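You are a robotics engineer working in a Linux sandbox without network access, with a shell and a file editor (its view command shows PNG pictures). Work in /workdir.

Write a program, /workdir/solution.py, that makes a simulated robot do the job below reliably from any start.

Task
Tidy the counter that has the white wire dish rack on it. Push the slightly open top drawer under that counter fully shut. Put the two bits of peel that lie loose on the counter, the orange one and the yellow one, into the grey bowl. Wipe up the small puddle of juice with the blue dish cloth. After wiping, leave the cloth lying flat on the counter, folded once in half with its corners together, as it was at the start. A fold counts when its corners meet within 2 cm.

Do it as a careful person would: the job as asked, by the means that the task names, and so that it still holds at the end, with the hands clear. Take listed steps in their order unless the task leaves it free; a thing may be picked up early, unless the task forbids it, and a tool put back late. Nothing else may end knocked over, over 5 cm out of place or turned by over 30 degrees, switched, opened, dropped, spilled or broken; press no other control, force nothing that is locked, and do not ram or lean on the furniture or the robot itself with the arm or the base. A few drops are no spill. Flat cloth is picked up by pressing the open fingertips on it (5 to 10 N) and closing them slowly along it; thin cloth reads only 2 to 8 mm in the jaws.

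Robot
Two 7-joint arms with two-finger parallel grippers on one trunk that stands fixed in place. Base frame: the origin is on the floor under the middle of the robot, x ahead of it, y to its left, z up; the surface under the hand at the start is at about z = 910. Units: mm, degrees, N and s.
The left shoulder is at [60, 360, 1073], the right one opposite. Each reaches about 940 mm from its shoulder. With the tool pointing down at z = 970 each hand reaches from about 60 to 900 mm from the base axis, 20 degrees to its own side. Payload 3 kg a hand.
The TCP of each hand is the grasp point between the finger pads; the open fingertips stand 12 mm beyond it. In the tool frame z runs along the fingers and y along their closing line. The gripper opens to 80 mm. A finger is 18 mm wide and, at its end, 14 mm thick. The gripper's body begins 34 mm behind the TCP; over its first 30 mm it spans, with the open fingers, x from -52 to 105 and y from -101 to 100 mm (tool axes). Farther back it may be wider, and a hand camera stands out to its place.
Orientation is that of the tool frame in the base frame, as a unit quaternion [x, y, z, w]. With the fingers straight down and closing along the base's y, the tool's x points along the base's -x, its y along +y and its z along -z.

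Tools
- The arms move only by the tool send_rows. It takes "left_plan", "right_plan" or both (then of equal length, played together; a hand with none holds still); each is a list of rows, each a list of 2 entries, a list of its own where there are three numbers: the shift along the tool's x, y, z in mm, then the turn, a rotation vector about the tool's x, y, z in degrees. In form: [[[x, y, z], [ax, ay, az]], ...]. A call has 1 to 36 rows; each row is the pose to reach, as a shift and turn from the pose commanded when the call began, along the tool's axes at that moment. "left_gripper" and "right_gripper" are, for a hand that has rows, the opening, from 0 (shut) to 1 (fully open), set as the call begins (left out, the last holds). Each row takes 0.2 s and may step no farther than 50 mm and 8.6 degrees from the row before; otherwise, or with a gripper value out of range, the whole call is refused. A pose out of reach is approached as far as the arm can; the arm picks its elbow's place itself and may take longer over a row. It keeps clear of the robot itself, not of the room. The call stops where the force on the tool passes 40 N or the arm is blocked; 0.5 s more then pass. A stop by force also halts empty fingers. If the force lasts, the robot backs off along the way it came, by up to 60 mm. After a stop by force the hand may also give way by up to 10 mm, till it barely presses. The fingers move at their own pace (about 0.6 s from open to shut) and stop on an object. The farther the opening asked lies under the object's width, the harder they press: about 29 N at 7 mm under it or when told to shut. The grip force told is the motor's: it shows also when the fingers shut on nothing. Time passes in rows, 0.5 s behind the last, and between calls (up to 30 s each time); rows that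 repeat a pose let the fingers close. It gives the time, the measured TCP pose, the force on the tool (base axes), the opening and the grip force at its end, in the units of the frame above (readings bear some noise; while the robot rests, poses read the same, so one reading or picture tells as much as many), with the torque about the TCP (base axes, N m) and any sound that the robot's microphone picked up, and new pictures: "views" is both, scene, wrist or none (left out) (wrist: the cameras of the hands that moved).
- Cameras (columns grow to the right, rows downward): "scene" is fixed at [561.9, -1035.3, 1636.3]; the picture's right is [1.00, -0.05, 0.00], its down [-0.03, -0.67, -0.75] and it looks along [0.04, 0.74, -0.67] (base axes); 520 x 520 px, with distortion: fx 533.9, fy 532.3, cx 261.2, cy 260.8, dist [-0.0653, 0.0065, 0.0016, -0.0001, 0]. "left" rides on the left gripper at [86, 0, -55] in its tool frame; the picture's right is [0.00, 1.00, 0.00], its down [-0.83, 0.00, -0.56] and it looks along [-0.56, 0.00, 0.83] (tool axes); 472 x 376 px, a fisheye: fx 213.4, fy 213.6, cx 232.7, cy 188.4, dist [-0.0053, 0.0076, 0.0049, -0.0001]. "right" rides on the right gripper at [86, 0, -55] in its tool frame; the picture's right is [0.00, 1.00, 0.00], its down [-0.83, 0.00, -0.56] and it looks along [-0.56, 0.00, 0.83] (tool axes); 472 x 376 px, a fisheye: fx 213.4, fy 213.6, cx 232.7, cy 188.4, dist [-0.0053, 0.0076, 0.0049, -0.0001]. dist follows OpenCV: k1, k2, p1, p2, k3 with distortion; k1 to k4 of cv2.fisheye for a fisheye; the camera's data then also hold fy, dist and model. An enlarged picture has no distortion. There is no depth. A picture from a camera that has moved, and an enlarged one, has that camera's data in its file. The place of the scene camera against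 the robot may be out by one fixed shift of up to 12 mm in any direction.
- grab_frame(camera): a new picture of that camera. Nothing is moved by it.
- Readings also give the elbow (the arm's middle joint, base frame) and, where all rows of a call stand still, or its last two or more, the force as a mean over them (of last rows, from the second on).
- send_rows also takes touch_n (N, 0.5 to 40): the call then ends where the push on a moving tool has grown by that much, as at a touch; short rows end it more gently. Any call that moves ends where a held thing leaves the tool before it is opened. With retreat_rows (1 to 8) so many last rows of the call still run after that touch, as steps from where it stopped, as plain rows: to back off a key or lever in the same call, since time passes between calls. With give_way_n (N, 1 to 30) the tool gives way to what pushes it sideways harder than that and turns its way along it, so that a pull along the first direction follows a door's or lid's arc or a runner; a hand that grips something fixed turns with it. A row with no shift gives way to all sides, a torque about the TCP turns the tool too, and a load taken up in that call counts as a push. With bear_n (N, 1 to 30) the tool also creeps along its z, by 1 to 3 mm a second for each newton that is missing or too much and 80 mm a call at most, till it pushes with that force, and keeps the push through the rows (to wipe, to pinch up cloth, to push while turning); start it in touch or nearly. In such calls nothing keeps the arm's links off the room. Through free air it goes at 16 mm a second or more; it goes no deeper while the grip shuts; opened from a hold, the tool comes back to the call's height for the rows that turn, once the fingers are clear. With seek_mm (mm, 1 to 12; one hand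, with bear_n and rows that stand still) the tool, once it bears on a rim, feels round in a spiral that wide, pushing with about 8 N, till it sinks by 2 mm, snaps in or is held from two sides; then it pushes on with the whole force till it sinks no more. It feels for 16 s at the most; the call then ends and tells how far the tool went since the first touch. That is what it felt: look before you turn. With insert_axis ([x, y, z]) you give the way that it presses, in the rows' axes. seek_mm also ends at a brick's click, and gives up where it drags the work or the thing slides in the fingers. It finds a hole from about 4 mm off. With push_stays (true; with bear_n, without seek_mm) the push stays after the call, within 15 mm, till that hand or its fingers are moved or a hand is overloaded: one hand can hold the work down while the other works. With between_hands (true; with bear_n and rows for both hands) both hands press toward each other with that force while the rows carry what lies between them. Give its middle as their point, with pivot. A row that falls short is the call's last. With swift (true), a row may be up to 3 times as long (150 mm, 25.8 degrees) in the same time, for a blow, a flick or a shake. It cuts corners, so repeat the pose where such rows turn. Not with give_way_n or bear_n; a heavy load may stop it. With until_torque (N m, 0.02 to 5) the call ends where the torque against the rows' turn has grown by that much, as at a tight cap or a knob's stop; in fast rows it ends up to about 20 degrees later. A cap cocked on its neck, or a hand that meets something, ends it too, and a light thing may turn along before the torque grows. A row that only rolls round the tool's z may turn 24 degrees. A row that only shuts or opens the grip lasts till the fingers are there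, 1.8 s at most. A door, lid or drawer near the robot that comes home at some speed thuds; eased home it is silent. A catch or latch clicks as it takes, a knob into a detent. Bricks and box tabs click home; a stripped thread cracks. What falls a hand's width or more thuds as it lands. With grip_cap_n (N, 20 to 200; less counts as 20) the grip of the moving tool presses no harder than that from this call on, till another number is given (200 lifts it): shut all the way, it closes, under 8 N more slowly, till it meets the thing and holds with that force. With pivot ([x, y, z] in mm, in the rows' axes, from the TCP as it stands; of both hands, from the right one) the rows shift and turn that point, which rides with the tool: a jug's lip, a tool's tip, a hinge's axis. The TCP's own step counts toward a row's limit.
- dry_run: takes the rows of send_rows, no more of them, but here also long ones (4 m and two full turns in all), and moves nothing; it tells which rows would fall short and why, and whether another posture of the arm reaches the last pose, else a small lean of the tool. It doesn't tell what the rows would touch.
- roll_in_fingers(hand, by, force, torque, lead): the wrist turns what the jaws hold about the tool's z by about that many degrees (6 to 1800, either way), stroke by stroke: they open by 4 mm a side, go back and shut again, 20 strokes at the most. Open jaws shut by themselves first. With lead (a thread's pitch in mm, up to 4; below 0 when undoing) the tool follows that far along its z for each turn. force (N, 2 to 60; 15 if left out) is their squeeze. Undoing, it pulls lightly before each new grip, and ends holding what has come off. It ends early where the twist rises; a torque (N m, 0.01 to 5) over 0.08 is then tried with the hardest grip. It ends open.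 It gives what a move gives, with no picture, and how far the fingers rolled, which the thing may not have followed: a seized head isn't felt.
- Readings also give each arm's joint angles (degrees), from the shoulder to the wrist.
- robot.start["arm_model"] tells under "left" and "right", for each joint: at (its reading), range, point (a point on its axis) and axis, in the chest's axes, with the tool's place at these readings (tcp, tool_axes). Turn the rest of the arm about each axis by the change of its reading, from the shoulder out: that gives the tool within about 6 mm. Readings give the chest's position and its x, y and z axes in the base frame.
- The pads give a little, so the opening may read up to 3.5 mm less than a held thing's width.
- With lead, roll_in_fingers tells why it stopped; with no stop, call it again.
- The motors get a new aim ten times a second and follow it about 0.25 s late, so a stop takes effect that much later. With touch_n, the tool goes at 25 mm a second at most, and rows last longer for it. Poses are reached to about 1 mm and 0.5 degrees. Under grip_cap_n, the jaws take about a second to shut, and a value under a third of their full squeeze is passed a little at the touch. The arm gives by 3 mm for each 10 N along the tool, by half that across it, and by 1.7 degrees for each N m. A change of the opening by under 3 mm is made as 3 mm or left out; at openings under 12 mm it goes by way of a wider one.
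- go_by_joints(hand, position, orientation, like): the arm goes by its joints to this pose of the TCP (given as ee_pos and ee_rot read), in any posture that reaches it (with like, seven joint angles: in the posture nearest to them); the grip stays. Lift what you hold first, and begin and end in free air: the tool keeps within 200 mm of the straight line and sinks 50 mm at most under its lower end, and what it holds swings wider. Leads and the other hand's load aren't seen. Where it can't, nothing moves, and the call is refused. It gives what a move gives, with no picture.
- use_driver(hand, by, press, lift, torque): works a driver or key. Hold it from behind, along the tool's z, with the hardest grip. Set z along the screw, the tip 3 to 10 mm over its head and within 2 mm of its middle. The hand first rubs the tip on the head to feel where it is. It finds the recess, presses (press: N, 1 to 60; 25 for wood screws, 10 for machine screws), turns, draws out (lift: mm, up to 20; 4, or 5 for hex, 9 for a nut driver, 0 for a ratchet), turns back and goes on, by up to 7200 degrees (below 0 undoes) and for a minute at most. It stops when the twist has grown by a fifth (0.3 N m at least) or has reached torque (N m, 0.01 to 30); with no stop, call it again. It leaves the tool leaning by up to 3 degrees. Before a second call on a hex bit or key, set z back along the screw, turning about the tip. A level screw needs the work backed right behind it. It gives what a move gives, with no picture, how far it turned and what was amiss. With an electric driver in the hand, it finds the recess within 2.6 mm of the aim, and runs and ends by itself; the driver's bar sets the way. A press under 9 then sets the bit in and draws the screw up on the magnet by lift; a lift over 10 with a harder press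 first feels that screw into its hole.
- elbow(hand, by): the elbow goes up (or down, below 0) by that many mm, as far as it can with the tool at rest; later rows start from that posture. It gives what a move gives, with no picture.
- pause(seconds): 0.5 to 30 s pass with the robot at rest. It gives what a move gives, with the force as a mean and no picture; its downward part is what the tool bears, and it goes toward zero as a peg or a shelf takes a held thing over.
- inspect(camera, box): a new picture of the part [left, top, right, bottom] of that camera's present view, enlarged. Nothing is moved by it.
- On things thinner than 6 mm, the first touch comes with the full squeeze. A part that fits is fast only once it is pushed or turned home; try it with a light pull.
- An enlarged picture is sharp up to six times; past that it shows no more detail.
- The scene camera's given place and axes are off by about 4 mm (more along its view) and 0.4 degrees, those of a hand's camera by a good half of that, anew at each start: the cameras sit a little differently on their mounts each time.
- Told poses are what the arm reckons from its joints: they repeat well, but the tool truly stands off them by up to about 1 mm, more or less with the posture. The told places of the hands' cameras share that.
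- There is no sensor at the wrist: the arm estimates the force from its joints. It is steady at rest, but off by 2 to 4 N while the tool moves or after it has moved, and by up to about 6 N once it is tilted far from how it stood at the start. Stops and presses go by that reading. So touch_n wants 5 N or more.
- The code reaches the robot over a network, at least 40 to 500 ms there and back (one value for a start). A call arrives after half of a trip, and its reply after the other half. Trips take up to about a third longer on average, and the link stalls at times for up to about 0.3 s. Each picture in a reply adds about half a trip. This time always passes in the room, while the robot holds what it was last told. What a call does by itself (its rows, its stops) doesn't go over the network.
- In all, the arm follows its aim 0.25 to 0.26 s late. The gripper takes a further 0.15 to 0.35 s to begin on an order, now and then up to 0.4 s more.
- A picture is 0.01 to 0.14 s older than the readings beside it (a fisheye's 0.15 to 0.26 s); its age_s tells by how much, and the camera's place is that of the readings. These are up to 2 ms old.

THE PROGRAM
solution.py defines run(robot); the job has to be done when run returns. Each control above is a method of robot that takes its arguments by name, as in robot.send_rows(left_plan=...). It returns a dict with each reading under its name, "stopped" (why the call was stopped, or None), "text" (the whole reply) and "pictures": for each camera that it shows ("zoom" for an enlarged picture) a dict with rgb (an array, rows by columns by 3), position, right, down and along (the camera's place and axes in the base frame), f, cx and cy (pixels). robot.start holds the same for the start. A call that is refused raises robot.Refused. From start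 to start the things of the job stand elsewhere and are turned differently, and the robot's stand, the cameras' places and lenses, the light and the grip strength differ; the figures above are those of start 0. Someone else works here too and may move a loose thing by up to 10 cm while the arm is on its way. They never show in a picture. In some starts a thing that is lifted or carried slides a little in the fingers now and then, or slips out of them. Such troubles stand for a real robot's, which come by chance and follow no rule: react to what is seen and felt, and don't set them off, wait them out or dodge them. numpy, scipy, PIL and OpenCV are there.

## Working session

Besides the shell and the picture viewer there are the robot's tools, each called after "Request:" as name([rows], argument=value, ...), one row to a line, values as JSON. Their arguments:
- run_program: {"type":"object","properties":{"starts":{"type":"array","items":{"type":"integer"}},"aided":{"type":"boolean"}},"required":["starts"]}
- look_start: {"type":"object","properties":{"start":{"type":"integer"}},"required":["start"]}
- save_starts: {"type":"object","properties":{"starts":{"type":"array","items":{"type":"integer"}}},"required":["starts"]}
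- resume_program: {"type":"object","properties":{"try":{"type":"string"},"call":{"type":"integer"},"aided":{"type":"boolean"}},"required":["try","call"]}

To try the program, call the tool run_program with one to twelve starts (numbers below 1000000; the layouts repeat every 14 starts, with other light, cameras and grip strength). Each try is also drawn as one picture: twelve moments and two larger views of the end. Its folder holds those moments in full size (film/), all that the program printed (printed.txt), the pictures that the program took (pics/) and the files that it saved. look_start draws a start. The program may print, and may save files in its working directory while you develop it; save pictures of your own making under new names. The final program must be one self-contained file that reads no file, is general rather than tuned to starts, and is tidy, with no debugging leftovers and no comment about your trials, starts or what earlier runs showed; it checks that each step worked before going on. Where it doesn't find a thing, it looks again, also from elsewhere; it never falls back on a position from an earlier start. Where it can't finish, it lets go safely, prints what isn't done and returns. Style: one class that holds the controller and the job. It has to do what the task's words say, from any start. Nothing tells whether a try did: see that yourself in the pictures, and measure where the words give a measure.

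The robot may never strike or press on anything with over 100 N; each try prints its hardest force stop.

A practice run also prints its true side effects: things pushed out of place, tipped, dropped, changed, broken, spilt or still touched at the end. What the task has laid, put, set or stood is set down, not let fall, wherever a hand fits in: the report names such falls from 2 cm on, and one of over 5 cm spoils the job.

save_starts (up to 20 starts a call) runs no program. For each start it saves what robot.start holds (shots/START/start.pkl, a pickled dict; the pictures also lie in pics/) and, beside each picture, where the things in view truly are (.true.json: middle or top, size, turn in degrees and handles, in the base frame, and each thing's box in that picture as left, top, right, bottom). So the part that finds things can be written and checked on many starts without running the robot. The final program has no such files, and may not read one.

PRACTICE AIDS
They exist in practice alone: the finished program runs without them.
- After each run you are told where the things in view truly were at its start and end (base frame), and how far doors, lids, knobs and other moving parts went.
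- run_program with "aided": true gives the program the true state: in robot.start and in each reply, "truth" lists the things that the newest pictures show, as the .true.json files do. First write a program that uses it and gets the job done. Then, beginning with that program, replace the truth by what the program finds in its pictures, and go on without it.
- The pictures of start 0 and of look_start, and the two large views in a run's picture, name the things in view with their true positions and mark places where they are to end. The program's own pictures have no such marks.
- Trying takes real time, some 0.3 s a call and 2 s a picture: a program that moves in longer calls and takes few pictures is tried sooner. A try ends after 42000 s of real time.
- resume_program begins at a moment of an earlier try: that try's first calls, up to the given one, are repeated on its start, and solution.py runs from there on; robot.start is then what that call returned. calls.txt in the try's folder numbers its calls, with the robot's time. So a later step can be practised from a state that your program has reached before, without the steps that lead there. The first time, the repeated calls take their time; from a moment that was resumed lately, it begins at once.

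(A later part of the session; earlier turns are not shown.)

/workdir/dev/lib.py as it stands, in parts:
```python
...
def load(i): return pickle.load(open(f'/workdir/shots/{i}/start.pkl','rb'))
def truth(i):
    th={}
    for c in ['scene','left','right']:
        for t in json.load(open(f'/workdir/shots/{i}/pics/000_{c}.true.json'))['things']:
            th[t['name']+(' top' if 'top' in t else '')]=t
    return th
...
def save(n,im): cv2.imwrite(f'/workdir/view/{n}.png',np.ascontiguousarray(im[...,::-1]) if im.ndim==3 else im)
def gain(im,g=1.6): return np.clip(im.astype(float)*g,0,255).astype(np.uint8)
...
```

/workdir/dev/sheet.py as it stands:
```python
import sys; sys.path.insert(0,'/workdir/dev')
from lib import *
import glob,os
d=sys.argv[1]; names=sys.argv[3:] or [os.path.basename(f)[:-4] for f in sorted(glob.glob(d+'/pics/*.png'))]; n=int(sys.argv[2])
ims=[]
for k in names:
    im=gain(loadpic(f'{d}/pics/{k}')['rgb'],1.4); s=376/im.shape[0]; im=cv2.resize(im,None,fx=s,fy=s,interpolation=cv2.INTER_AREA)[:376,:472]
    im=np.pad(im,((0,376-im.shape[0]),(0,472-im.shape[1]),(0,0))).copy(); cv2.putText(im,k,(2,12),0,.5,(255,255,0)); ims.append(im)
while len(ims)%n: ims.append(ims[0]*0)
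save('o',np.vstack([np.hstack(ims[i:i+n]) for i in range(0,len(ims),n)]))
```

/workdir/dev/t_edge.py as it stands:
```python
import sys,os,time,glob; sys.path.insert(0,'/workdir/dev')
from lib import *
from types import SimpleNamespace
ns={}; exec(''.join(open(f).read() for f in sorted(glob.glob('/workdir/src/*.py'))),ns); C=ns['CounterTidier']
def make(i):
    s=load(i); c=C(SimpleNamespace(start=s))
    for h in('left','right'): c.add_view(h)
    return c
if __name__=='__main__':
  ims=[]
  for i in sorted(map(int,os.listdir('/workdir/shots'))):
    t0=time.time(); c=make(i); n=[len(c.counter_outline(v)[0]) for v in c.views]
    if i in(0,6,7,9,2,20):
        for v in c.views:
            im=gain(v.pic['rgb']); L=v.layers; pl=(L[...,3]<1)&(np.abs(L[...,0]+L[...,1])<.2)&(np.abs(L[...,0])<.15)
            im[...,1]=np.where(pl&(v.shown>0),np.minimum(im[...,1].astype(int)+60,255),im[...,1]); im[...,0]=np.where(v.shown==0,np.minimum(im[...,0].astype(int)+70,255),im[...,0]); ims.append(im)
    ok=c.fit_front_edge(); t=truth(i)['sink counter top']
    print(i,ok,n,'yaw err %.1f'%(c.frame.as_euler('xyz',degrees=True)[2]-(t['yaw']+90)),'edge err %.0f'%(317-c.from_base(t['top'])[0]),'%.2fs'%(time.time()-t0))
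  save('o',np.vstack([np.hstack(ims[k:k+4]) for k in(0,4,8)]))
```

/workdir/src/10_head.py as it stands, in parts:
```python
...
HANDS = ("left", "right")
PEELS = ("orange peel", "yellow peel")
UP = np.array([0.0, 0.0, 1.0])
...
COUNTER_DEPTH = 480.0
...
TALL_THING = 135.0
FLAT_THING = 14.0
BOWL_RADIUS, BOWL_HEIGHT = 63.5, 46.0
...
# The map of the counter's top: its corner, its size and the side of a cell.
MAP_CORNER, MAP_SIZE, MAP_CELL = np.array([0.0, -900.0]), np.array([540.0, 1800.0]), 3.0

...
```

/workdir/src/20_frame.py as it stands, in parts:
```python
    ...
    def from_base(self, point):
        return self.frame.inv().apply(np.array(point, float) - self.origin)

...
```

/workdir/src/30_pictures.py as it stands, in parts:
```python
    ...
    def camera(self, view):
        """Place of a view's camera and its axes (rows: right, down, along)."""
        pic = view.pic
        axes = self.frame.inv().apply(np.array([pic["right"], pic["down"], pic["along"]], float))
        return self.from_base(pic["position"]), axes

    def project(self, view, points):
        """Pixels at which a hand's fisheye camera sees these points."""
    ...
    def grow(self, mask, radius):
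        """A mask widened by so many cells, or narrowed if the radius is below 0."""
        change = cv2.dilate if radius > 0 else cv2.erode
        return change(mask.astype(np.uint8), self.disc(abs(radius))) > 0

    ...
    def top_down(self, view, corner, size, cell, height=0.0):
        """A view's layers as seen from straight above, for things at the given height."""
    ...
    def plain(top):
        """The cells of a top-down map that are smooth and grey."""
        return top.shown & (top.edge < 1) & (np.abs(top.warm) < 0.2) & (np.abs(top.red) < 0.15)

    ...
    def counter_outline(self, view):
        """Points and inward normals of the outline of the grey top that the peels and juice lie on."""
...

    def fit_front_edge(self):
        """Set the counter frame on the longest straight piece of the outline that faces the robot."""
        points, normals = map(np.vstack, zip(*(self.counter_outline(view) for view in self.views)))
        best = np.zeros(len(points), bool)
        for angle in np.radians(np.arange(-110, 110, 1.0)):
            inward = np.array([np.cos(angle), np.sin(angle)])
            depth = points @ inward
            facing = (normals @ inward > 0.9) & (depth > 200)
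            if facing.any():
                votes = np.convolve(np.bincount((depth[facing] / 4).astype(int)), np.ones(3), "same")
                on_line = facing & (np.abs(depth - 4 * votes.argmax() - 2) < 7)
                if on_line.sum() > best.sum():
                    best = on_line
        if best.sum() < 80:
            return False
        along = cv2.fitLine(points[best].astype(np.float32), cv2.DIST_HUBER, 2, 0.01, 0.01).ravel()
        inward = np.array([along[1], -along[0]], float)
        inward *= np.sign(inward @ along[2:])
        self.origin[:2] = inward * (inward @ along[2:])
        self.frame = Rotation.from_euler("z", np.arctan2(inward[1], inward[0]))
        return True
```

View /workdir/view/o.png

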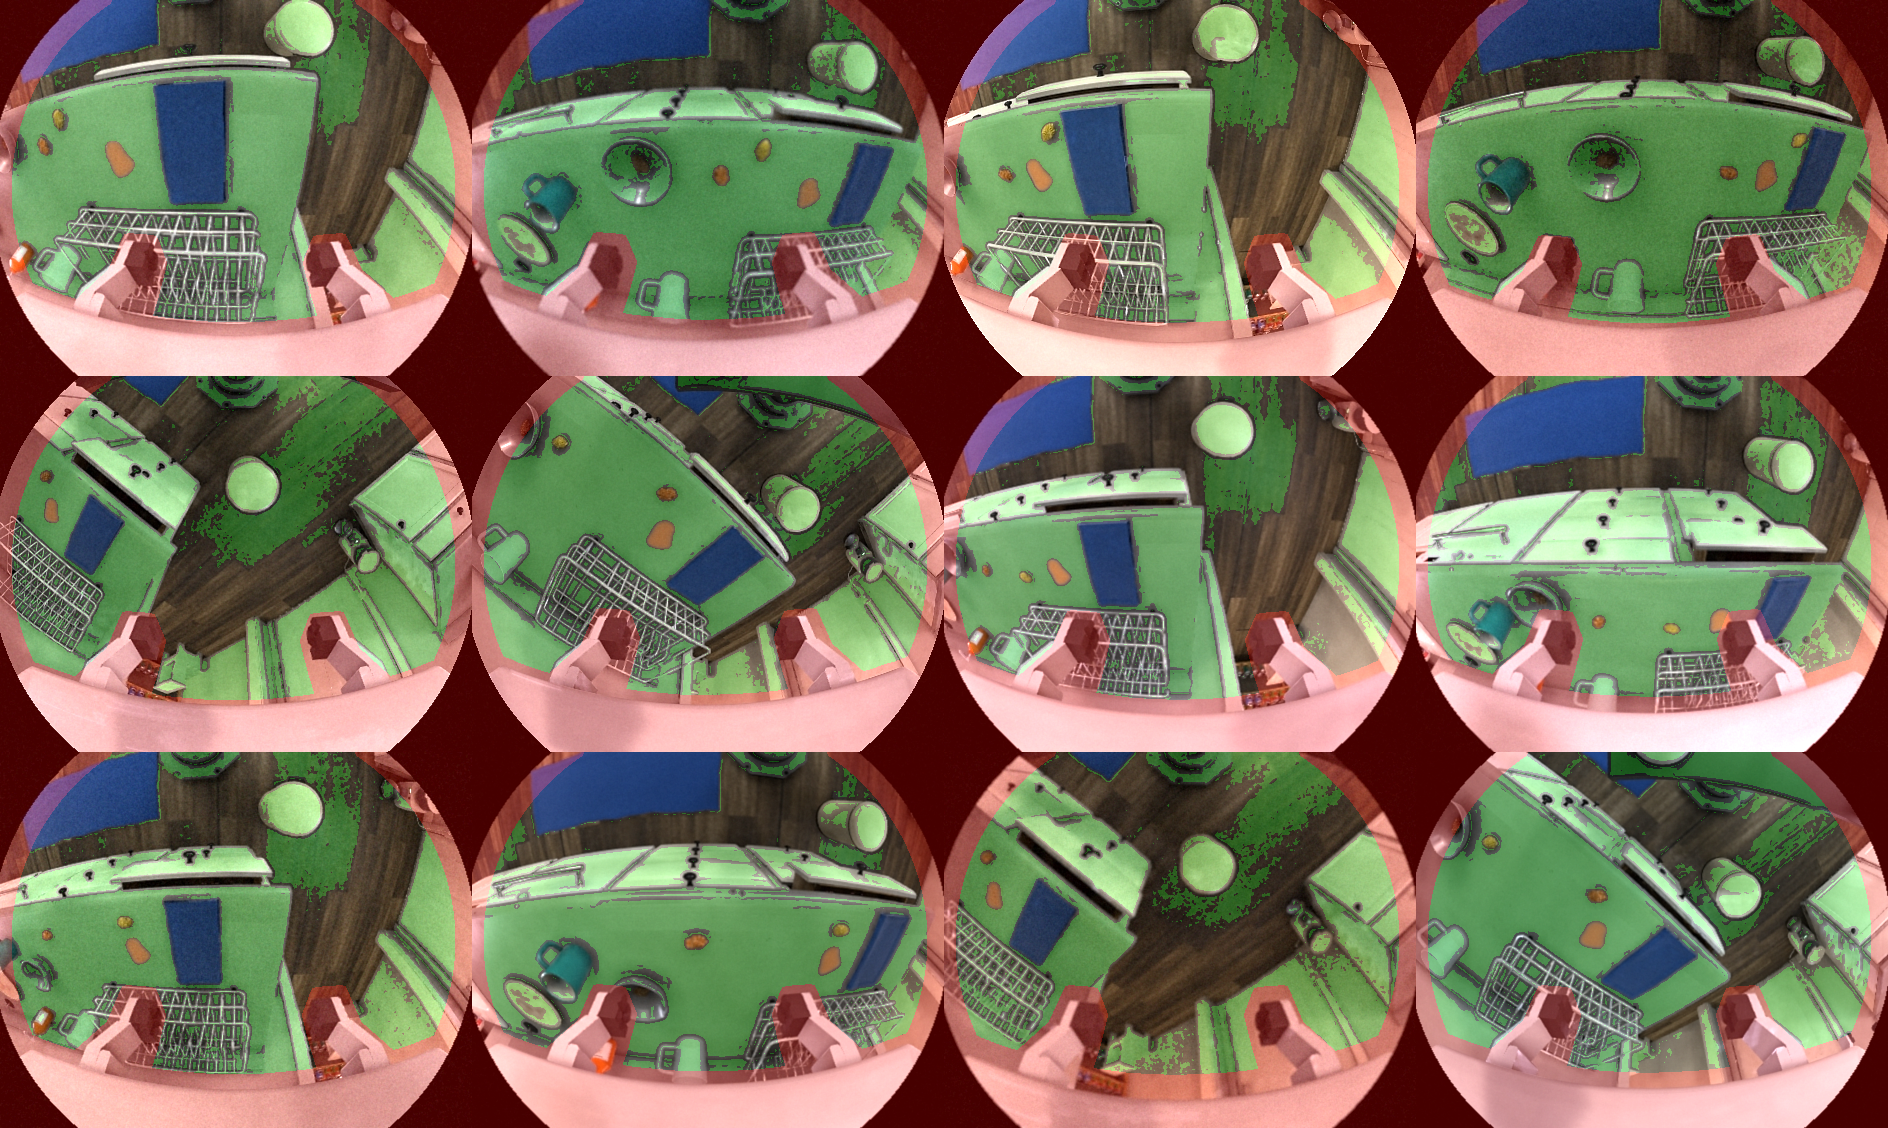

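```bash
cd /workdir && ls runs/004_start0/pics | grep png | tr '\n' ' ' && python3 dev/sheet.py runs/004_start0 4 001_left 001_right 009_right 011_right 012_right 016_right 017_right 019_right 020_right 021_right 022_right 020_scene; python3 - <<'E'
import sys; sys.path.insert(0,'/workdir/dev')
from lib import *
for i in range(14):
    T=truth(i); t=T['sink counter top']; a=np.radians(-90-t['yaw'])
    R=np.array([[np.cos(a),-np.sin(a),0],[np.sin(a),np.cos(a),0],[0,0,1]])
    f=lambda p:(R@(np.array(p)-np.array(t['top']))+np.array([317,-165,0.]))[:2].round().astype(int).tolist()
    print(i,'robot',f([0,0,0]),{n[:6]:(f(T[n]['centre']),round(T[n].get('yaw',0)+np.degrees(a))) for n in('orange peel','lemon rind','scrap bowl','dish cloth','mug') if n in T})
E
```

```text
000_left.png 000_right.png 000_scene.png 001_left.png 001_right.png 005_right.png 005_scene.png 007_right.png 007_scene.png 008_right.png 009_right.png 011_right.png 012_right.png 016_right.png 017_right.png 019_right.png 019_scene.png 020_right.png 020_scene.png 021_right.png 022_right.png 022_scene.png 0 robot [-578, 0] {'orange': ([105, -196], -168), 'lemon ': ([52, -122], 179), 'scrap ': ([78, -346], 24), 'dish c': ([132, 151], 0), 'mug': ([126, -570], -150)}
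1 robot [-578, 50] {'orange': ([63, -157], -136), 'lemon ': ([55, -253], -140), 'scrap ': ([183, -324], 85), 'dish c': ([132, 151], 0), 'mug': ([126, -569], -150)}
2 robot [-578, 100] {'orange': ([143, -96], 74), 'lemon ': ([57, 59], 145), 'scrap ': ([116, -340], -90), 'dish c': ([132, 151], 0), 'mug': ([126, -569], -150)}
3 robot [-578, 100] {'orange': ([187, -115], -97), 'lemon ': ([88, -94], 52), 'scrap ': ([100, -358], -14), 'dish c': ([132, 151], 0)}
4 robot [-578, 50] {'orange': ([154, -207], -112), 'lemon ': ([144, -147], -20), 'scrap ': ([290, -272], -7), 'dish c': ([132, 151], 0), 'mug': ([126, -570], -150)}
5 robot [-578, 50] {'orange': ([44, -17], 173), 'lemon ': ([108, -118], 71), 'scrap ': ([161, -273], 12), 'dish c': ([132, 151], 0)}
6 robot [-578, 0] {'orange': ([67, -53], -48), 'lemon ': ([130, -317], 124), 'dish c': ([132, 152], 45)}
7 robot [-628, 100] {'orange': ([145, -284], 153), 'lemon ': ([166, -116], -111), 'scrap ': ([73, -410], 23), 'dish c': ([132, 151], 0)}
8 robot [-578, 50] {'orange': ([64, 48], 154), 'lemon ': ([293, -268], -58), 'scrap ': ([97, -294], -111), 'dish c': ([132, 151], 0)}
9 robot [-578, 50] {'orange': ([96, -295], 102), 'lemon ': ([68, -6], -79), 'scrap ': ([230, -422], 91), 'dish c': ([132, 151], 0), 'mug': ([126, -569], -150)}
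10 robot [-578, 50] {'orange': ([59, -176], 119), 'lemon ': ([189, -239], 113), 'scrap ': ([242, -360], -108), 'dish c': ([132, 151], 0)}
11 robot [-578, -50] {'orange': ([249, -190], -67), 'lemon ': ([63, 14], -168), 'scrap ': ([153, -391], -87), 'dish c': ([132, 151], 0), 'mug': ([126, -570], -150)}
12 robot [-578, 50] {'orange': ([191, -145], -61), 'lemon ': ([51, 46], 156), 'scrap ': ([116, -372], -125), 'dish c': ([132, 151], 0), 'mug': ([126, -569], -150)}
13 robot [-578, 100] {'orange': ([183, -152], 37), 'lemon ': ([64, -167], 128), 'scrap ': ([72, -356], 16), 'dish c': ([132, 151], 0), 'mug': ([126, -569], -150)}
```

View /workdir/view/o.png

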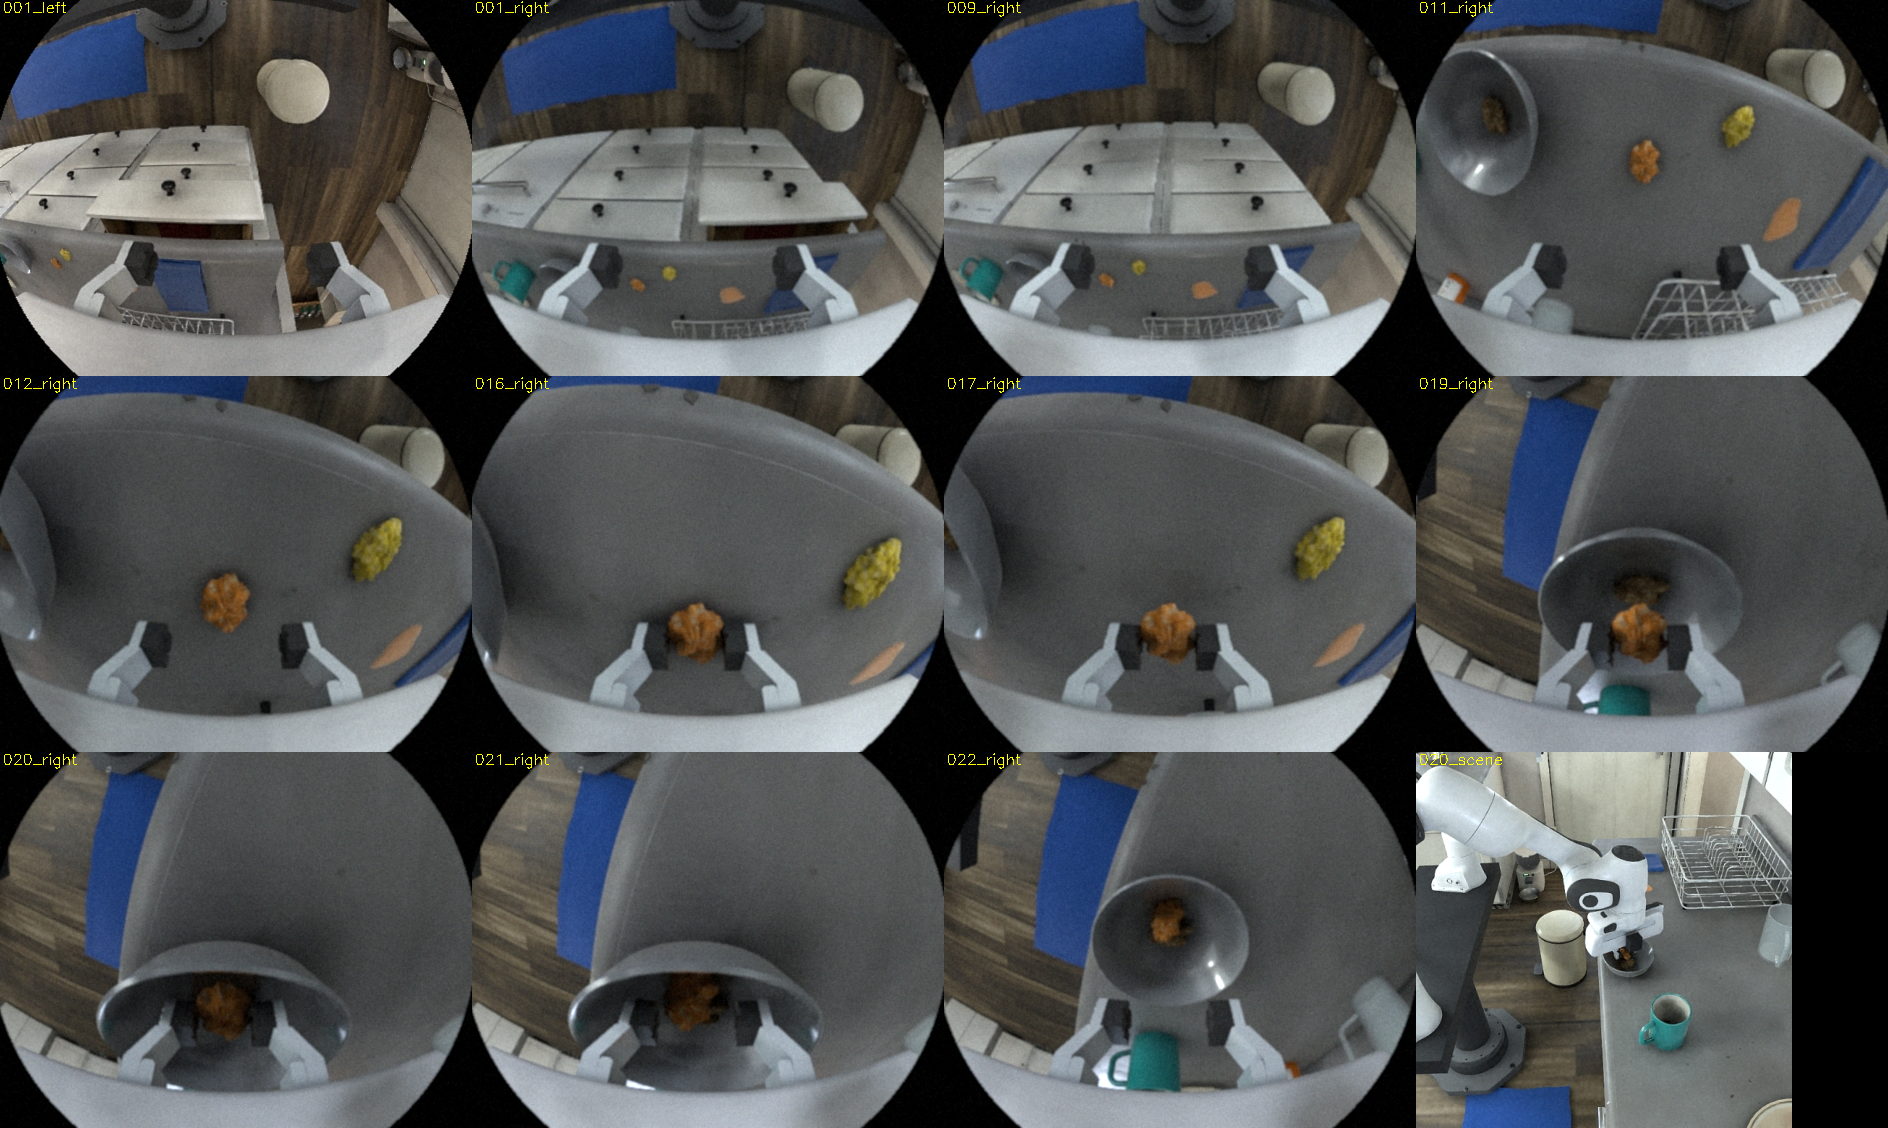

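```bash
cd /workdir && python3 - <<'E'
s=open('src/30_pictures.py').read()
i=s.index('    def fit_front_edge(self):')
s=s[:i]+'''    def fit_front_edge(self):
        """Set the counter frame on the longest straight piece of the outline that faces the robot."""
        points, normals = map(np.vstack, zip(*(self.counter_outline(view) for view in self.views)))
        best, direction = np.zeros(len(points), bool), 0.0
        for angle in np.radians(np.arange(-110, 110, 1.0)):
            inward = np.array([np.cos(angle), np.sin(angle)])
            depth = points @ inward
            facing = (normals @ inward > 0.85) & (depth > 200)
            if facing.any():
                votes = np.convolve(np.bincount((depth[facing] / 4).astype(int)), np.ones(6), "same")
                on_line = facing & (np.abs(depth - 4 * votes.argmax()) < 12)
                if on_line.sum() > best.sum():
                    best, direction = on_line, angle
        if best.sum() < 50:
            return False
        self.origin[:2] = points[best].mean(axis=0)
        self.frame = Rotation.from_euler("z", direction)
        self.frame = self.frame * Rotation.from_euler("z", self.front_skew())
        inward = self.frame.apply([1.0, 0.0, 0.0])[:2]
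        self.origin[:2] = inward * np.percentile(points[best] @ inward, 10)
        return True

    def front_skew(self):
        """The angle (radians) from the frame's v axis to the long straight lines of the counter's front."""
        angles = np.radians(np.arange(-10, 10, 0.2))
        sharpness = np.zeros(len(angles))
        for view in self.views:
            top = self.top_down(view, (-110, -450), (190, 900), 2.5)
            slope = np.gradient(top.light, axis=0)
            usable = top.shown & (np.abs(slope) > 0.02)
            u, v = top.places[usable].T
            for index, angle in enumerate(angles):
                lines = np.bincount(((u + v * np.tan(angle) + 300) / top.cell).astype(int), slope[usable])
                sharpness[index] += np.sum(np.convolve(np.append(lines, 0), [1, 2, 1]) ** 2)
        return angles[sharpness.argmax()]
'''
open('src/30_pictures.py','w').write(s)
E
python3 dev/t_edge.py | awk '{print $1,$2,$7,$10,$11}' | paste - - - ; python3 -c "
import pickle,numpy as np
s=pickle.load(open('/workdir/shots/0/start.pkl','rb')); print(s.keys())
for h in ('left','right'):
  m=s['arm_model'][h]
  for k in m: print(h,k,np.round(m[k],2).tolist())
"
```

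```text
0 True -0.8 2 0.45s	1 True -0.0 6 0.32s	2 True 0.6 -6 0.43s
3 True -0.6 -2 0.32s	4 True -0.6 2 0.35s	5 True -0.6 1 0.44s
6 True 0.6 -13 0.47s	7 True -0.2 -1 0.35s	8 True -0.2 4 0.30s
9 True -0.6 2 0.34s	10 True -0.8 7 0.31s	11 True -1.0 5 0.31s
12 True 0.2 5 0.32s	13 True -1.0 4 0.33s	14 True -0.6 3 0.34s
15 True -1.6 -0 0.36s	16 True -0.6 6 0.34s	17 True -0.6 -5 0.39s
18 True 1.6 -19 0.44s	19 True -0.6 -3 0.30s	20 True -0.4 -5 0.62s
21 True -1.0 -7 0.60s	22 True -1.4 -6 0.65s	23 True -0.6 -2 0.42s
24 True -0.6 -0 0.42s	25 True -2.2 10 0.62s	26 True -0.6 -4 0.51s
27 True -0.8 -2 0.31s	28 True 0.2 -1 0.30s	29 True -0.6 2 0.41s
30 True -0.6 2 0.32s	31 True -0.8 -1 0.57s	32 True -0.2 5 0.59s
33 True -0.6 -0 0.58s	34 True -0.2 -8 0.67s	35 True -0.6 -3 0.49s
36 True -0.8 1 0.61s	37 True 1.8 -17 0.51s	38 True -0.6 -2 0.44s
39 True -0.6 0 0.35s	40 True -0.6 1 0.66s	41 True -0.0 2 0.37s
42 True -1.6 -4 0.37s	43 True 2.2 -21 0.50s	44 True -1.6 5 0.40s
45 True -0.6 -2 0.57s	46 True -1.6 4 0.49s	47 True 1.0 -3 0.55s
48 True -0.2 -6 0.69s	49 True -0.6 -9 0.58s	50 True -0.2 -3 0.65s
53 True 0.2 -3 0.60s	62 True -0.0 6 0.53s	76 True -0.6 -5 0.42s
dict_keys(['stopped', 'text', 't', 'left_ee_pos', 'left_ee_rot', 'left_force', 'left_wrist_torque', 'left_grip_width', 'left_grasp_force', 'left_joint angles', 'left_elbow', 'right_ee_pos', 'right_ee_rot', 'right_force', 'right_wrist_torque', 'right_grip_width', 'right_grasp_force', 'right_joint angles', 'right_elbow', 'chest position', 'chest axes', 'pictures', 'arm_model'])
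left at [7.97, 9.15, 6.16, 89.52, -0.97, 81.39, 14.2]
left range [[-164.0, 164.0], [-99.0, 99.0], [-164.0, 164.0], [6.0, 174.0], [-164.0, 164.0], [-33.0, 179.0], [-209.0, 119.0]]
left point [[60.0, 360.0, 0.0], [60.0, 360.0, 0.0], [109.8, 353.0, 312.0], [188.8, 333.0, 298.9], [569.2, 238.3, 322.9], [569.2, 238.3, 322.9], [654.4, 216.7, 215.9]]
left axis [[0.0, 0.0, -1.0], [0.14, 0.99, 0.0], [-0.16, 0.02, -0.99], [0.24, 0.97, -0.02], [-0.96, 0.24, 0.15], [0.25, 0.97, -0.0], [0.0, 0.0, 1.0]]Traceback (most recent call last):
  File "<string>", line 6, in <module>
    for k in m: print(h,k,np.round(m[k],2).tolist())
                          ~~~~~~~~^^^^^^^^
    return _wrapfunc(a, 'round', decimals=decimals, out=out)
    return _wrapit(obj, method, *args, **kwds)
    result = getattr(arr, method)(*args, **kwds)
numpy._core._exceptions._UFuncOutputCastingError: Cannot cast ufunc 'multiply' output from dtype('float64') to dtype('bool') with casting rule 'same_kind'
```

```bash
cd /workdir && python3 - <<'E'
s=open('src/30_pictures.py').read()
a=s.index('                lines = np.bincount'); b=s.index('        return angles[')
s=s[:a]+'''                lines = np.bincount((2 * (u + v * np.tan(angle) + 300)).astype(int), slope[usable], 1000)
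                sharpness[index] += np.sum(ndimage.gaussian_filter1d(lines.astype(float), 5) ** 2)
'''+s[b:]
open('src/30_pictures.py','w').write(s)
E
python3 dev/t_edge.py | awk '{print $1,$2,$7,$10,$11}' | paste - - - - ; python3 -c "
import pickle,numpy as np
s=pickle.load(open('/workdir/shots/0/start.pkl','rb')); print({k:(v if k not in('point','axis','range','at') else '') for k,v in s['arm_model']['left'].items()}); print(s['arm_model'].keys()); print(s['text'][-600:])"
```

```text
0 True -0.8 2 0.58s	1 True -0.2 8 0.56s	2 True 0.4 -4 0.63s	3 True -0.6 -2 0.51s
4 True -0.6 2 0.35s	5 True -0.8 1 0.30s	6 True 0.6 -13 0.53s	7 True -0.6 -2 0.45s
8 True -0.4 5 0.34s	9 True -0.8 2 0.38s	10 True -0.8 7 0.33s	11 True -1.4 5 0.32s
12 True 0.2 5 0.33s	13 True -1.0 4 0.33s	14 True -0.6 3 0.34s	15 True 1.4 -18 0.37s
16 True -0.6 6 0.31s	17 True 2.4 -25 0.30s	18 True 1.6 -19 0.32s	19 True -0.8 -3 0.32s
20 True -0.6 -6 0.42s	21 True -1.0 -7 0.32s	22 True -1.0 -5 0.29s	23 True -0.6 -2 0.29s
24 True -0.8 -0 0.29s	25 True -2.2 10 0.27s	26 True -0.8 -5 0.30s	27 True -0.8 -2 0.32s
28 True 0.2 -1 0.29s	29 True -0.6 2 0.29s	30 True 1.8 -15 0.29s	31 True -0.8 -1 0.29s
32 True -0.2 5 0.28s	33 True -0.4 0 0.31s	34 True -0.4 -9 0.34s	35 True -0.6 -3 0.30s
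36 True -0.8 1 0.27s	37 True 1.8 -17 0.27s	38 True -0.6 -2 0.27s	39 True -0.8 -0 0.29s
40 True -0.6 1 0.30s	41 True -0.4 1 0.30s	42 True -1.6 -4 0.29s	43 True 2.0 -19 0.36s
44 True -1.8 4 0.56s	45 True -0.8 -2 0.31s	46 True 1.6 -24 0.29s	47 True 1.2 -4 0.27s
48 True -0.0 -5 0.35s	49 True -0.8 -10 0.31s	50 True -0.4 -3 0.28s	53 True 0.6 -4 0.27s
62 True -0.0 6 0.31s	76 True -0.4 -5 0.36s		
{'at': '', 'range': '', 'point': '', 'axis': '', 'slides': [False, False, False, False, False, False, False], 'tcp': [654.4, 216.6, 115.9], 'tool_axes': [[-1.0, -0.0001, 0.0003], [-0.0001, 1.0, -0.0002], [-0.0003, -0.0002, -1.0]]}
dict_keys(['left', 'right'])
 0.0]
left_force: [0.0, 0.0, 0.0]
left_wrist_torque: [0.0, 0.0, 0.0]
left_grip_width: 80.0
left_grasp_force: 0.1
left_joint angles: [8.0, 9.2, 6.2, 89.5, -1.0, 81.4, 14.2]
left_elbow: [189.0, 333.0, 1372.0]
right_ee_pos: [563.6, -231.5, 1209.9]
right_ee_rot: [-0.001, 1.0, 0.0, -0.001]
right_force: [0.0, 0.0, 0.0]
right_wrist_torque: [0.0, 0.0, 0.0]
right_grip_width: 80.0
right_grasp_force: 0.1
right_joint angles: [8.3, -7.7, 5.6, 106.8, 0.8, 80.8, 13.7]
right_elbow: [98.0, -346.0, 1397.0]
chest position: [-0.0, 0.1, 1073.0]
chest axes: [[1.0, -0.0004, 0.0], [0.0004, 1.0, 0.0], [0.0, 0.0, 1.0]]
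```

```bash
cd /workdir && python3 - <<'E'
s=open('src/30_pictures.py').read()
a=s.index('            for index, angle in enumerate(angles):'); b=s.index('        return angles[')
s=s[:a]+'''            strip = np.floor(v / 150) + 3
            for index, angle in enumerate(angles):
                line = 800 * strip + 2 * (u + v * np.tan(angle) + 200)
                steps = np.bincount(line.astype(int), slope[usable], 1).astype(float)
                sharpness[index] += np.sum(ndimage.gaussian_filter1d(steps, 4) ** 2)
'''+s[b:]
open('src/30_pictures.py','w').write(s)
E
python3 dev/t_edge.py | awk '{print $1,$2,$7,$10,$11}' | paste - - - - 
```

```text
0 True -0.2 1 0.37s	1 True -0.4 9 0.31s	2 True -0.2 -1 0.33s	3 True -0.2 -1 0.29s
4 True -0.2 3 0.29s	5 True -0.2 2 0.32s	6 True -0.0 -14 0.42s	7 True 0.2 -1 0.34s
8 True -0.2 4 0.31s	9 True -0.0 2 0.35s	10 True -0.2 5 0.32s	11 True -0.2 6 0.32s
12 True -0.2 8 0.32s	13 True -0.0 3 0.31s	14 True -0.0 4 0.32s	15 True -0.4 -4 0.36s
16 True -0.2 6 0.40s	17 True -0.2 -6 0.35s	18 True -0.6 -2 0.33s	19 True -0.2 -2 0.31s
20 True -0.0 -3 0.43s	21 True -0.2 -7 0.37s	22 True -0.2 -4 0.32s	23 True -0.0 -4 0.33s
24 True -0.2 -0 0.33s	25 True 0.2 5 0.40s	26 True -0.4 -4 0.67s	27 True -0.4 -2 0.54s
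28 True -0.2 1 0.40s	29 True -0.2 2 0.62s	30 True 0.2 -3 0.57s	31 True -0.6 -1 0.64s
32 True -0.0 5 0.49s	33 True -0.0 -1 0.65s	34 True -0.0 -8 0.76s	35 True 0.2 -2 0.76s
36 True -0.0 4 0.76s	37 True -0.0 -3 0.63s	38 True -0.2 -4 0.36s	39 True -0.2 -0 0.34s
40 True -0.2 2 0.34s	41 True -0.0 2 0.61s	42 True -0.0 -3 0.65s	43 True -0.0 -4 0.58s
44 True -0.0 -2 0.59s	45 True -0.4 -2 0.59s	46 True -0.2 -5 0.57s	47 True -0.2 -2 0.53s
48 True 0.2 -4 0.56s	49 True -0.0 -5 0.35s	50 True -0.0 -3 0.47s	53 True -0.0 -2 0.51s
62 True -0.0 6 0.54s	76 True -0.0 -4 0.69s		
```

```bash
cd /workdir && cat > src/40_things.py <<'E'

    # ------------------------------------------------------------------ finding the things

    def patches(self, top, mask, smallest):
        """The connected parts of a mask that cover at least so many square mm."""
        labels, _ = ndimage.label(mask & top.shown)
        areas = np.bincount(labels.ravel())[1:] * top.cell ** 2
        return [labels == label for label in np.flatnonzero(areas >= smallest) + 1]

    def describe(self, view, top, patch, height):
        """Middle, direction and size of a patch of the counter's map, for a thing of this height."""
        eye, _ = self.camera(view)
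        shrink = 1 - height / eye[2]
        points = eye[:2] + (top.places[patch] - eye[:2]) * shrink
        centre = points.mean(axis=0)
        _, _, axes = np.linalg.svd(points - centre, full_matrices=False)
        size = np.ptp(np.percentile(points @ axes.T, [1, 99], axis=0), axis=0) + top.cell / 2
        return SimpleNamespace(centre=centre, points=points, size=size, view=view,
                               angle=np.degrees(np.arctan2(axes[0, 1], axes[0, 0])),
                               area=len(points) * (top.cell * shrink) ** 2)

    def find_flat_things(self, view, top, bare):
        """The cloth, the juice and the loose peels, as far as the view shows them whole."""
        whole = self.grow(top.shown, -1)
        blue = (top.red < -0.18) & (top.yellow < -0.27)
        found = {}
        for patch in self.patches(top, blue, 12000):
            if whole[patch].all() and bare[self.grow(patch, 7) & ~patch].mean() > 0.2:
                found["cloth"] = self.describe(view, top, patch, CLOTH_HEIGHT), patch
        for patch in self.patches(top, top.warm > 0.42, 350):
            ring = self.grow(patch, 7) & ~self.grow(patch, 3) & top.shown
            if not whole[patch].all() or np.count_nonzero(ring & bare) <= 0.35 * ring.sum():
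                continue
            light = top.light - np.median(top.light[ring & bare])
            if patch.sum() * top.cell ** 2 > 2000 and np.median(top.yellow[patch] - light[patch]) < 0.42:
                found["juice"] = self.describe(view, top, patch, 0.0), patch
                patch = max(self.patches(top, patch & (top.yellow - light > 0.5), 500), key=np.sum, default=None)
            if patch is not None and np.median(light[patch]) > -0.45:
                peel = self.describe(view, top, patch, FLAT_THING / 2)
                if peel.area < 2400 and peel.centre[0] < COUNTER_DEPTH - 50:
                    redness = np.median(top.red[patch]) / np.median(top.warm[patch])
                    found["orange peel" if redness > 0.25 else "yellow peel"] = peel, patch
        return found

    def find_bowl(self, view):
        """The grey ring of the bowl's size at the height of its rim, or None."""
        if self.camera(view)[0][2] < BOWL_HEIGHT + 50:
            return None
        top = self.top_down(view, MAP_CORNER, MAP_SIZE, 2.0, BOWL_HEIGHT)
        du, dv = np.gradient(cv2.GaussianBlur(top.light, (0, 0), 0.8))
        weight = self.grow(top.shown, -2) / (du ** 2 + dv ** 2 + 0.02 ** 2)
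        u, v = np.mgrid[-38:39, -38:39] * top.cell
        ring = np.exp(-((np.hypot(u, v) - BOWL_RADIUS) / 2.5) ** 2)
        ring /= ring.sum()
        twice = 2 * np.arctan2(v, u)

        def along_ring(layer, factor=1.0):
            return cv2.filter2D(layer.astype(np.float32), -1, ring * factor, borderType=cv2.BORDER_CONSTANT)

        score = along_ring((du ** 2 - dv ** 2) * weight, np.cos(twice)) + along_ring(2 * du * dv * weight, np.sin(twice))
        score /= np.maximum(along_ring(weight > 0), 0.6)
        coloured = along_ring(top.shown & ((np.abs(top.warm) > 0.3) | (np.abs(top.red) > 0.25)))
        depth = top.places[..., 0]
        score[(coloured > 0.2) | (depth < 40) | (depth > COUNTER_DEPTH - 100)] = 0
        peak = np.unravel_index(score.argmax(), score.shape)
        if score[peak] < 0.0:
            return None
        return SimpleNamespace(centre=top.places[peak], view=view, score=score[peak])
E
sed -i 's/^FLAT_THING = 14.0/FLAT_THING = 14.0\nCLOTH_HEIGHT = 7.0/; s/MAP_CORNER, MAP_SIZE, MAP_CELL = .*/MAP_CORNER, MAP_SIZE, MAP_CELL = np.array([-90.0, -900.0]), np.array([630.0, 1800.0]), 3.0/' src/10_head.py
cat > dev/t_things.py <<'E'
from t_edge import *
TN={'orange peel':'orange peel','yellow peel':'lemon rind','cloth':'dish cloth','bowl':'scrap bowl'}
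def full_truth(i):
    T={}
    for j in range(i%14,80,14):
        if os.path.exists(f'/workdir/shots/{j}'): T.update(truth(j))
    T.update(truth(i)); return T
if __name__=='__main__':
  for i in sorted(map(int,os.listdir('/workdir/shots'))):
    c=make(i); c.fit_front_edge(); c.origin[2]=915; T=full_truth(i); out=[]; t0=time.time()
    for v in c.views:
        top=c.top_down(v,ns['MAP_CORNER'],ns['MAP_SIZE'],3.0)
        bare=np.any(c.patches(top,c.grow(c.grow(c.plain(top),-2),2),12000)+[top.shown&False],axis=0)
        f=c.find_flat_things(v,top,bare); s=''
        for n in('orange peel','yellow peel','cloth','juice'):
            if n not in f: s+=f'{n[0]}  -      '; continue
            t=f[n][0]; e=np.linalg.norm(t.centre-c.from_base(T[TN[n]]['centre'])[:2]) if n in TN else np.linalg.norm(t.centre-c.from_base(T['dish cloth']['centre'])[:2]-[15,-151])
            s+=f'{n[0]}{e:3.0f} {t.area:5.0f} '
        b=c.find_bowl(v); e=np.linalg.norm(b.centre-c.from_base(T['scrap bowl']['centre'])[:2]) if 'scrap bowl' in T else -1
        out.append(s+f'b{e:4.0f} {b.score:.2f}')
    print(f'{i:2}',' | '.join(out),'%.2f'%(time.time()-t0))
E
cd dev && python3 t_things.py
```

```text
 0 o  5  1103 y  4   897 c  3 23819 j  2  2772 b 468 0.44 | o  5   925 y  5   830 c  8 24635 j  6  2862 b   7 0.78 0.29
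 1 o  8  1017 y  -      c  2 23919 j  2  2826 b   7 0.59 | o  3   861 y  4   739 c  -      j  4  2745 b   3 0.79 0.27
 2 o  8  1027 y  5   785 c  6 24485 j  7  2889 b 534 0.55 | o  9   900 y  8   926 c 12 23889 j  3  2907 b   5 0.72 0.27
 3 o  9  1017 y  7   948 c  3 24000 j  2  2736 b  11 0.42 | o  2   980 y  2   789 c  4 24519 j  5  2817 b   3 0.79 0.27
 4 o  4  1174 y  5   828 c  1 23747 j  4  2646 b   3 0.62 | o  3   984 y  3   820 c  4 24711 j  5  2826 b   2 0.81 0.27
 5 o  3   991 y  3  1077 c  -      j  8  2754 b   7 0.67 | o  6   901 y  6   832 c 10 24392 j  6  2817 b   4 0.79 0.27
 6 o 10   827 y  -      c 10 23386 j  6  2493 b  -1 0.37 | o  4   879 y  2   879 c  8 24271 j  7  2898 b  -1 0.43 0.26
 7 o  6  1006 y  7   997 c  5 23895 j  2  2862 b 617 0.39 | o  1   981 y  2   973 c  -      j  -      b   4 0.77 0.26
 8 o  1   875 y  9   875 c  3 23542 j  5  2853 b   6 0.63 | o  3   991 y  6   913 c  -      j  4  2916 b   2 0.79 0.25
 9 o  3  1084 y  1   850 c  4 24006 j  7  2862 b   8 0.62 | o  4   973 y  6   835 c  -      j  3  2844 b   2 0.82 0.25
10 o  4   921 y  6  1034 c  5 24415 j 10  2880 b  12 0.63 | o  4   860 y  5   904 c  -      j  5  2853 b   3 0.77 0.25
11 o  7  1025 y  3   818 c  2 23502 j  4  2907 b 443 0.42 | o  6   954 y  5   885 c  -      j  4  2889 b   2 0.75 0.26
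12 o  5   910 y  4   806 c  5 24311 j  8  2817 b   7 0.63 | o  1   983 y  2   939 c  -      j  7  2934 b   4 0.81 0.26
13 o  9  1068 y  9   810 c  1 23411 j  5  2673 b 567 0.50 | o  4   879 y  4   854 c  -      j  7  2700 b   3 0.77 0.25
14 o  5   982 y  5   834 c  0 23762 j  4  2799 b   2 0.48 | o  1   864 y  1   778 c  -      j  5  2880 b   4 0.81 0.26
15 o  7  1015 y  8   954 c  8 24283 j 13  2826 b  15 0.67 | o  4   878 y  5   800 c  -      j  3  2772 b   3 0.75 0.26
16 o  4   938 y  3   747 c  2 23596 j  3  2709 b 541 0.37 | o  3   869 y  2   912 c  -      j  5  2790 b   4 0.76 0.27
17 o  4  1090 y  3   917 c  2 24075 j  4  2844 b   2 0.72 | o  7  1087 y  5   768 c  -      j  -      b   4 0.77 0.26
18 o  6  1073 y  5   796 c  3 23968 j  4  2889 b   3 0.61 | o  5   989 y  5   780 c  -      j  5  2682 b   3 0.71 0.24
19 o  2   905 y  3   888 c  4 23833 j  4  2871 b   2 0.75 | o  5   900 y  5   787 c  8 24649 j  5  2880 b   4 0.77 0.24
20 o  3   971 y  -      c  4 24495 j  9  2799 b  -1 0.49 | o  5   860 y  3   877 c  7 24527 j  4  2880 b  -1 0.51 0.26
21 o  5  1090 y  -      c  1 24570 j  5  2835 b   2 0.71 | o  6   938 y  6   764 c  5 24288 j  2  2826 b   4 0.79 0.23
22 o  3   867 y  7   858 c  3 23877 j  4  2781 b   2 0.66 | o  8   926 y  8   969 c  -      j  6  2871 b   4 0.77 0.24
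23 o  5  1006 y  6   824 c  4 24382 j  3  2916 b   5 0.63 | o  6   964 y  6   791 c  3 24951 j  2  2934 b   3 0.73 0.22
24 o  2   932 y  3   992 c  3 23486 j  6  2835 b   6 0.60 | o  6   896 y  6  1026 c  6 24462 j  1  2898 b   3 0.77 0.22
25 o  3  1000 y  2   802 c  2 24191 j  -      b   6 0.55 | o  8   963 y  6   851 c  -      j  3  2898 b   3 0.75 0.22
26 o  4   939 y  2   784 c  2 24188 j  5  2718 b 524 0.46 | o  1  1057 y  2   919 c  -      j  8  2943 b   6 0.70 0.23
27 o  8  1070 y  6   811 c  3 23851 j  2  2781 b 568 0.54 | o  4  1008 y  4   965 c  -      j  -      b   6 0.75 0.21
28 o  7  1133 y  6   917 c  2 23690 j  2  2619 b 523 0.37 | o  5   939 y  5   784 c  6 24887 j  1  2745 b   3 0.81 0.23
29 o  3  1059 y  2   998 c  4 24074 j  5  2880 b   5 0.64 | o  4   877 y  3   764 c  9 24142 j  7  2781 b   3 0.79 0.23
30 o  4  1034 y  3   764 c  4 24397 j  4  2871 b   8 0.69 | o  5   922 y  3   922 c  -      j  2  2709 b   4 0.76 0.25
31 o 15  1016 y 12   895 c  4 23213 j  8  2664 b 913 0.41 | o  7  1044 y  7   785 c  8 24724 j  3  2799 b   4 0.74 0.27
32 o  4  1062 y  3   907 c  4 24113 j  5  2871 b   6 0.58 | o  4   936 y  4   797 c  -      j  3  2826 b   4 0.74 0.24
33 o  6   900 y  7   900 c  0 23259 j  5  2736 b   7 0.73 | o  3   935 y  3   831 c  -      j  4  2799 b   1 0.86 0.28
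34 o  2   982 y  -      c  2 24094 j  4  2646 b  -1 0.42 | o  3   904 y  1   843 c  8 24511 j  8  2943 b  -1 0.39 0.30
35 o  5  1040 y  7   893 c  2 23788 j  1  2718 b   2 0.44 | o  3   970 y  5   875 c  -      j  3  2772 b   2 0.85 0.29
36 o  1   922 y  3   904 c  -      j  6  2781 b   3 0.49 | o  9   958 y  6   915 c  -      j  9  2799 b   3 0.73 0.29
37 o  3   978 y  3   788 c  1 23836 j  4  2862 b   5 0.63 | o  2   972 y  1   903 c  -      j  7  2871 b  21 0.44 0.28
38 o  3   945 y  4   884 c  1 23943 j  3  2700 b   2 0.64 | o  4   918 y  5  1031 c  -      j  2  2763 b   1 0.80 0.29
39 o 10   825 y  6   756 c  5 23659 j  1  2916 b   7 0.65 | o  3  1033 y  2   921 c  -      j  7  2988 b   3 0.73 0.30
40 o  6   873 y  4   743 c  4 23365 j  3  2745 b 502 0.41 | o  0  1002 y  1   968 c  2 24846 j  7  2826 b   4 0.78 0.27
41 o  6  1163 y  7   827 c  3 23790 j  7  2871 b   9 0.69 | o  1   931 y  1   853 c  3 24942 j  7  3114 b   3 0.82 0.27
42 o  6  1067 y  6   815 c  2 23655 j  5  2736 b 555 0.51 | o  6   917 y  6   822 c  -      j  2  2817 b   2 0.79 0.27
43 o  5  1114 y  6  1053 c  2 23976 j  2  2808 b   2 0.62 | o  3   937 y  3   772 c  -      j  3  2844 b   2 0.80 0.25
44 o  2   989 y  0   772 c  4 24364 j  6  2799 b   9 0.58 | o  3   973 y  3   973 c  -      j  4  2889 b   3 0.78 0.27
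45 o  3  1026 y  3   948 c  3 23984 j  4  2754 b   4 0.66 | o  2  1040 y  2   824 c  -      j  8  2835 b   3 0.78 0.26
46 o  5  1034 y  4   747 c  4 23481 j  2  2772 b   3 0.61 | o 11  1013 y 12   857 c  -      j  7  2682 b  10 0.60 0.25
47 o  3   908 y  3   943 c  2 23718 j  3  2745 b   3 0.67 | o  2   968 y  3   787 c  -      j  6  3006 b   5 0.80 0.21
48 o  2   879 y  -      c  2 24431 j  5  2637 b  -1 0.38 | o  3   842 y  3   825 c  5 24458 j  5  3006 b  -1 0.36 0.29
49 o  4   999 y  4   930 c  4 24114 j  4  2817 b 587 0.51 | o  4  1038 y  3   900 c  -      j  6  2664 b   6 0.78 0.27
50 o  4   901 y  5   953 c  6 23881 j  6  2970 b   8 0.70 | o  6   973 y  8   938 c  8 24062 j  2  2961 b   4 0.77 0.28
53 o  3   958 y  2   777 c  2 22684 j  -      b   8 0.67 | o  6  1059 y  4   956 c  4 25579 j  2  3123 b   9 0.71 0.27
62 o  -      y  -      c  3 24372 j  -      b  -1 0.37 | o  4   853 y  2   766 c  9 24088 j  6  2844 b  -1 0.64 0.28
76 o  3   888 y  -      c  1 23839 j  5  2646 b  -1 0.32 | o  4   844 y  2   844 c  7 24666 j  6  2943 b  -1 0.52 0.24
```

```bash
cd /workdir/dev && cat > t_b.py <<'E'
from t_things import *
ims=[]
for i,k in [(62,1),(20,1),(76,1),(2,0),(27,0),(42,0),(37,1),(20,0)]:
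    c=make(i); c.fit_front_edge(); c.origin[2]=915; v=c.views[k]; b=c.find_bowl(v)
    im=gain(v.pic['rgb']); P=c.project(v,[[b.centre[0]+63.5*np.cos(a),b.centre[1]+63.5*np.sin(a),46] for a in np.arange(0,6.3,.3)])
    for p in P: cv2.circle(im,tuple(p.round().astype(int).tolist()),1,(255,0,0),-1)
    cv2.putText(im,f'{i} {b.score:.2f} {b.centre}',(2,12),0,.5,(255,255,0)); ims.append(im)
save('o',np.vstack([np.hstack(ims[k:k+4]) for k in(0,4)]))
E
python3 t_b.py
```

```text
(no output)
```

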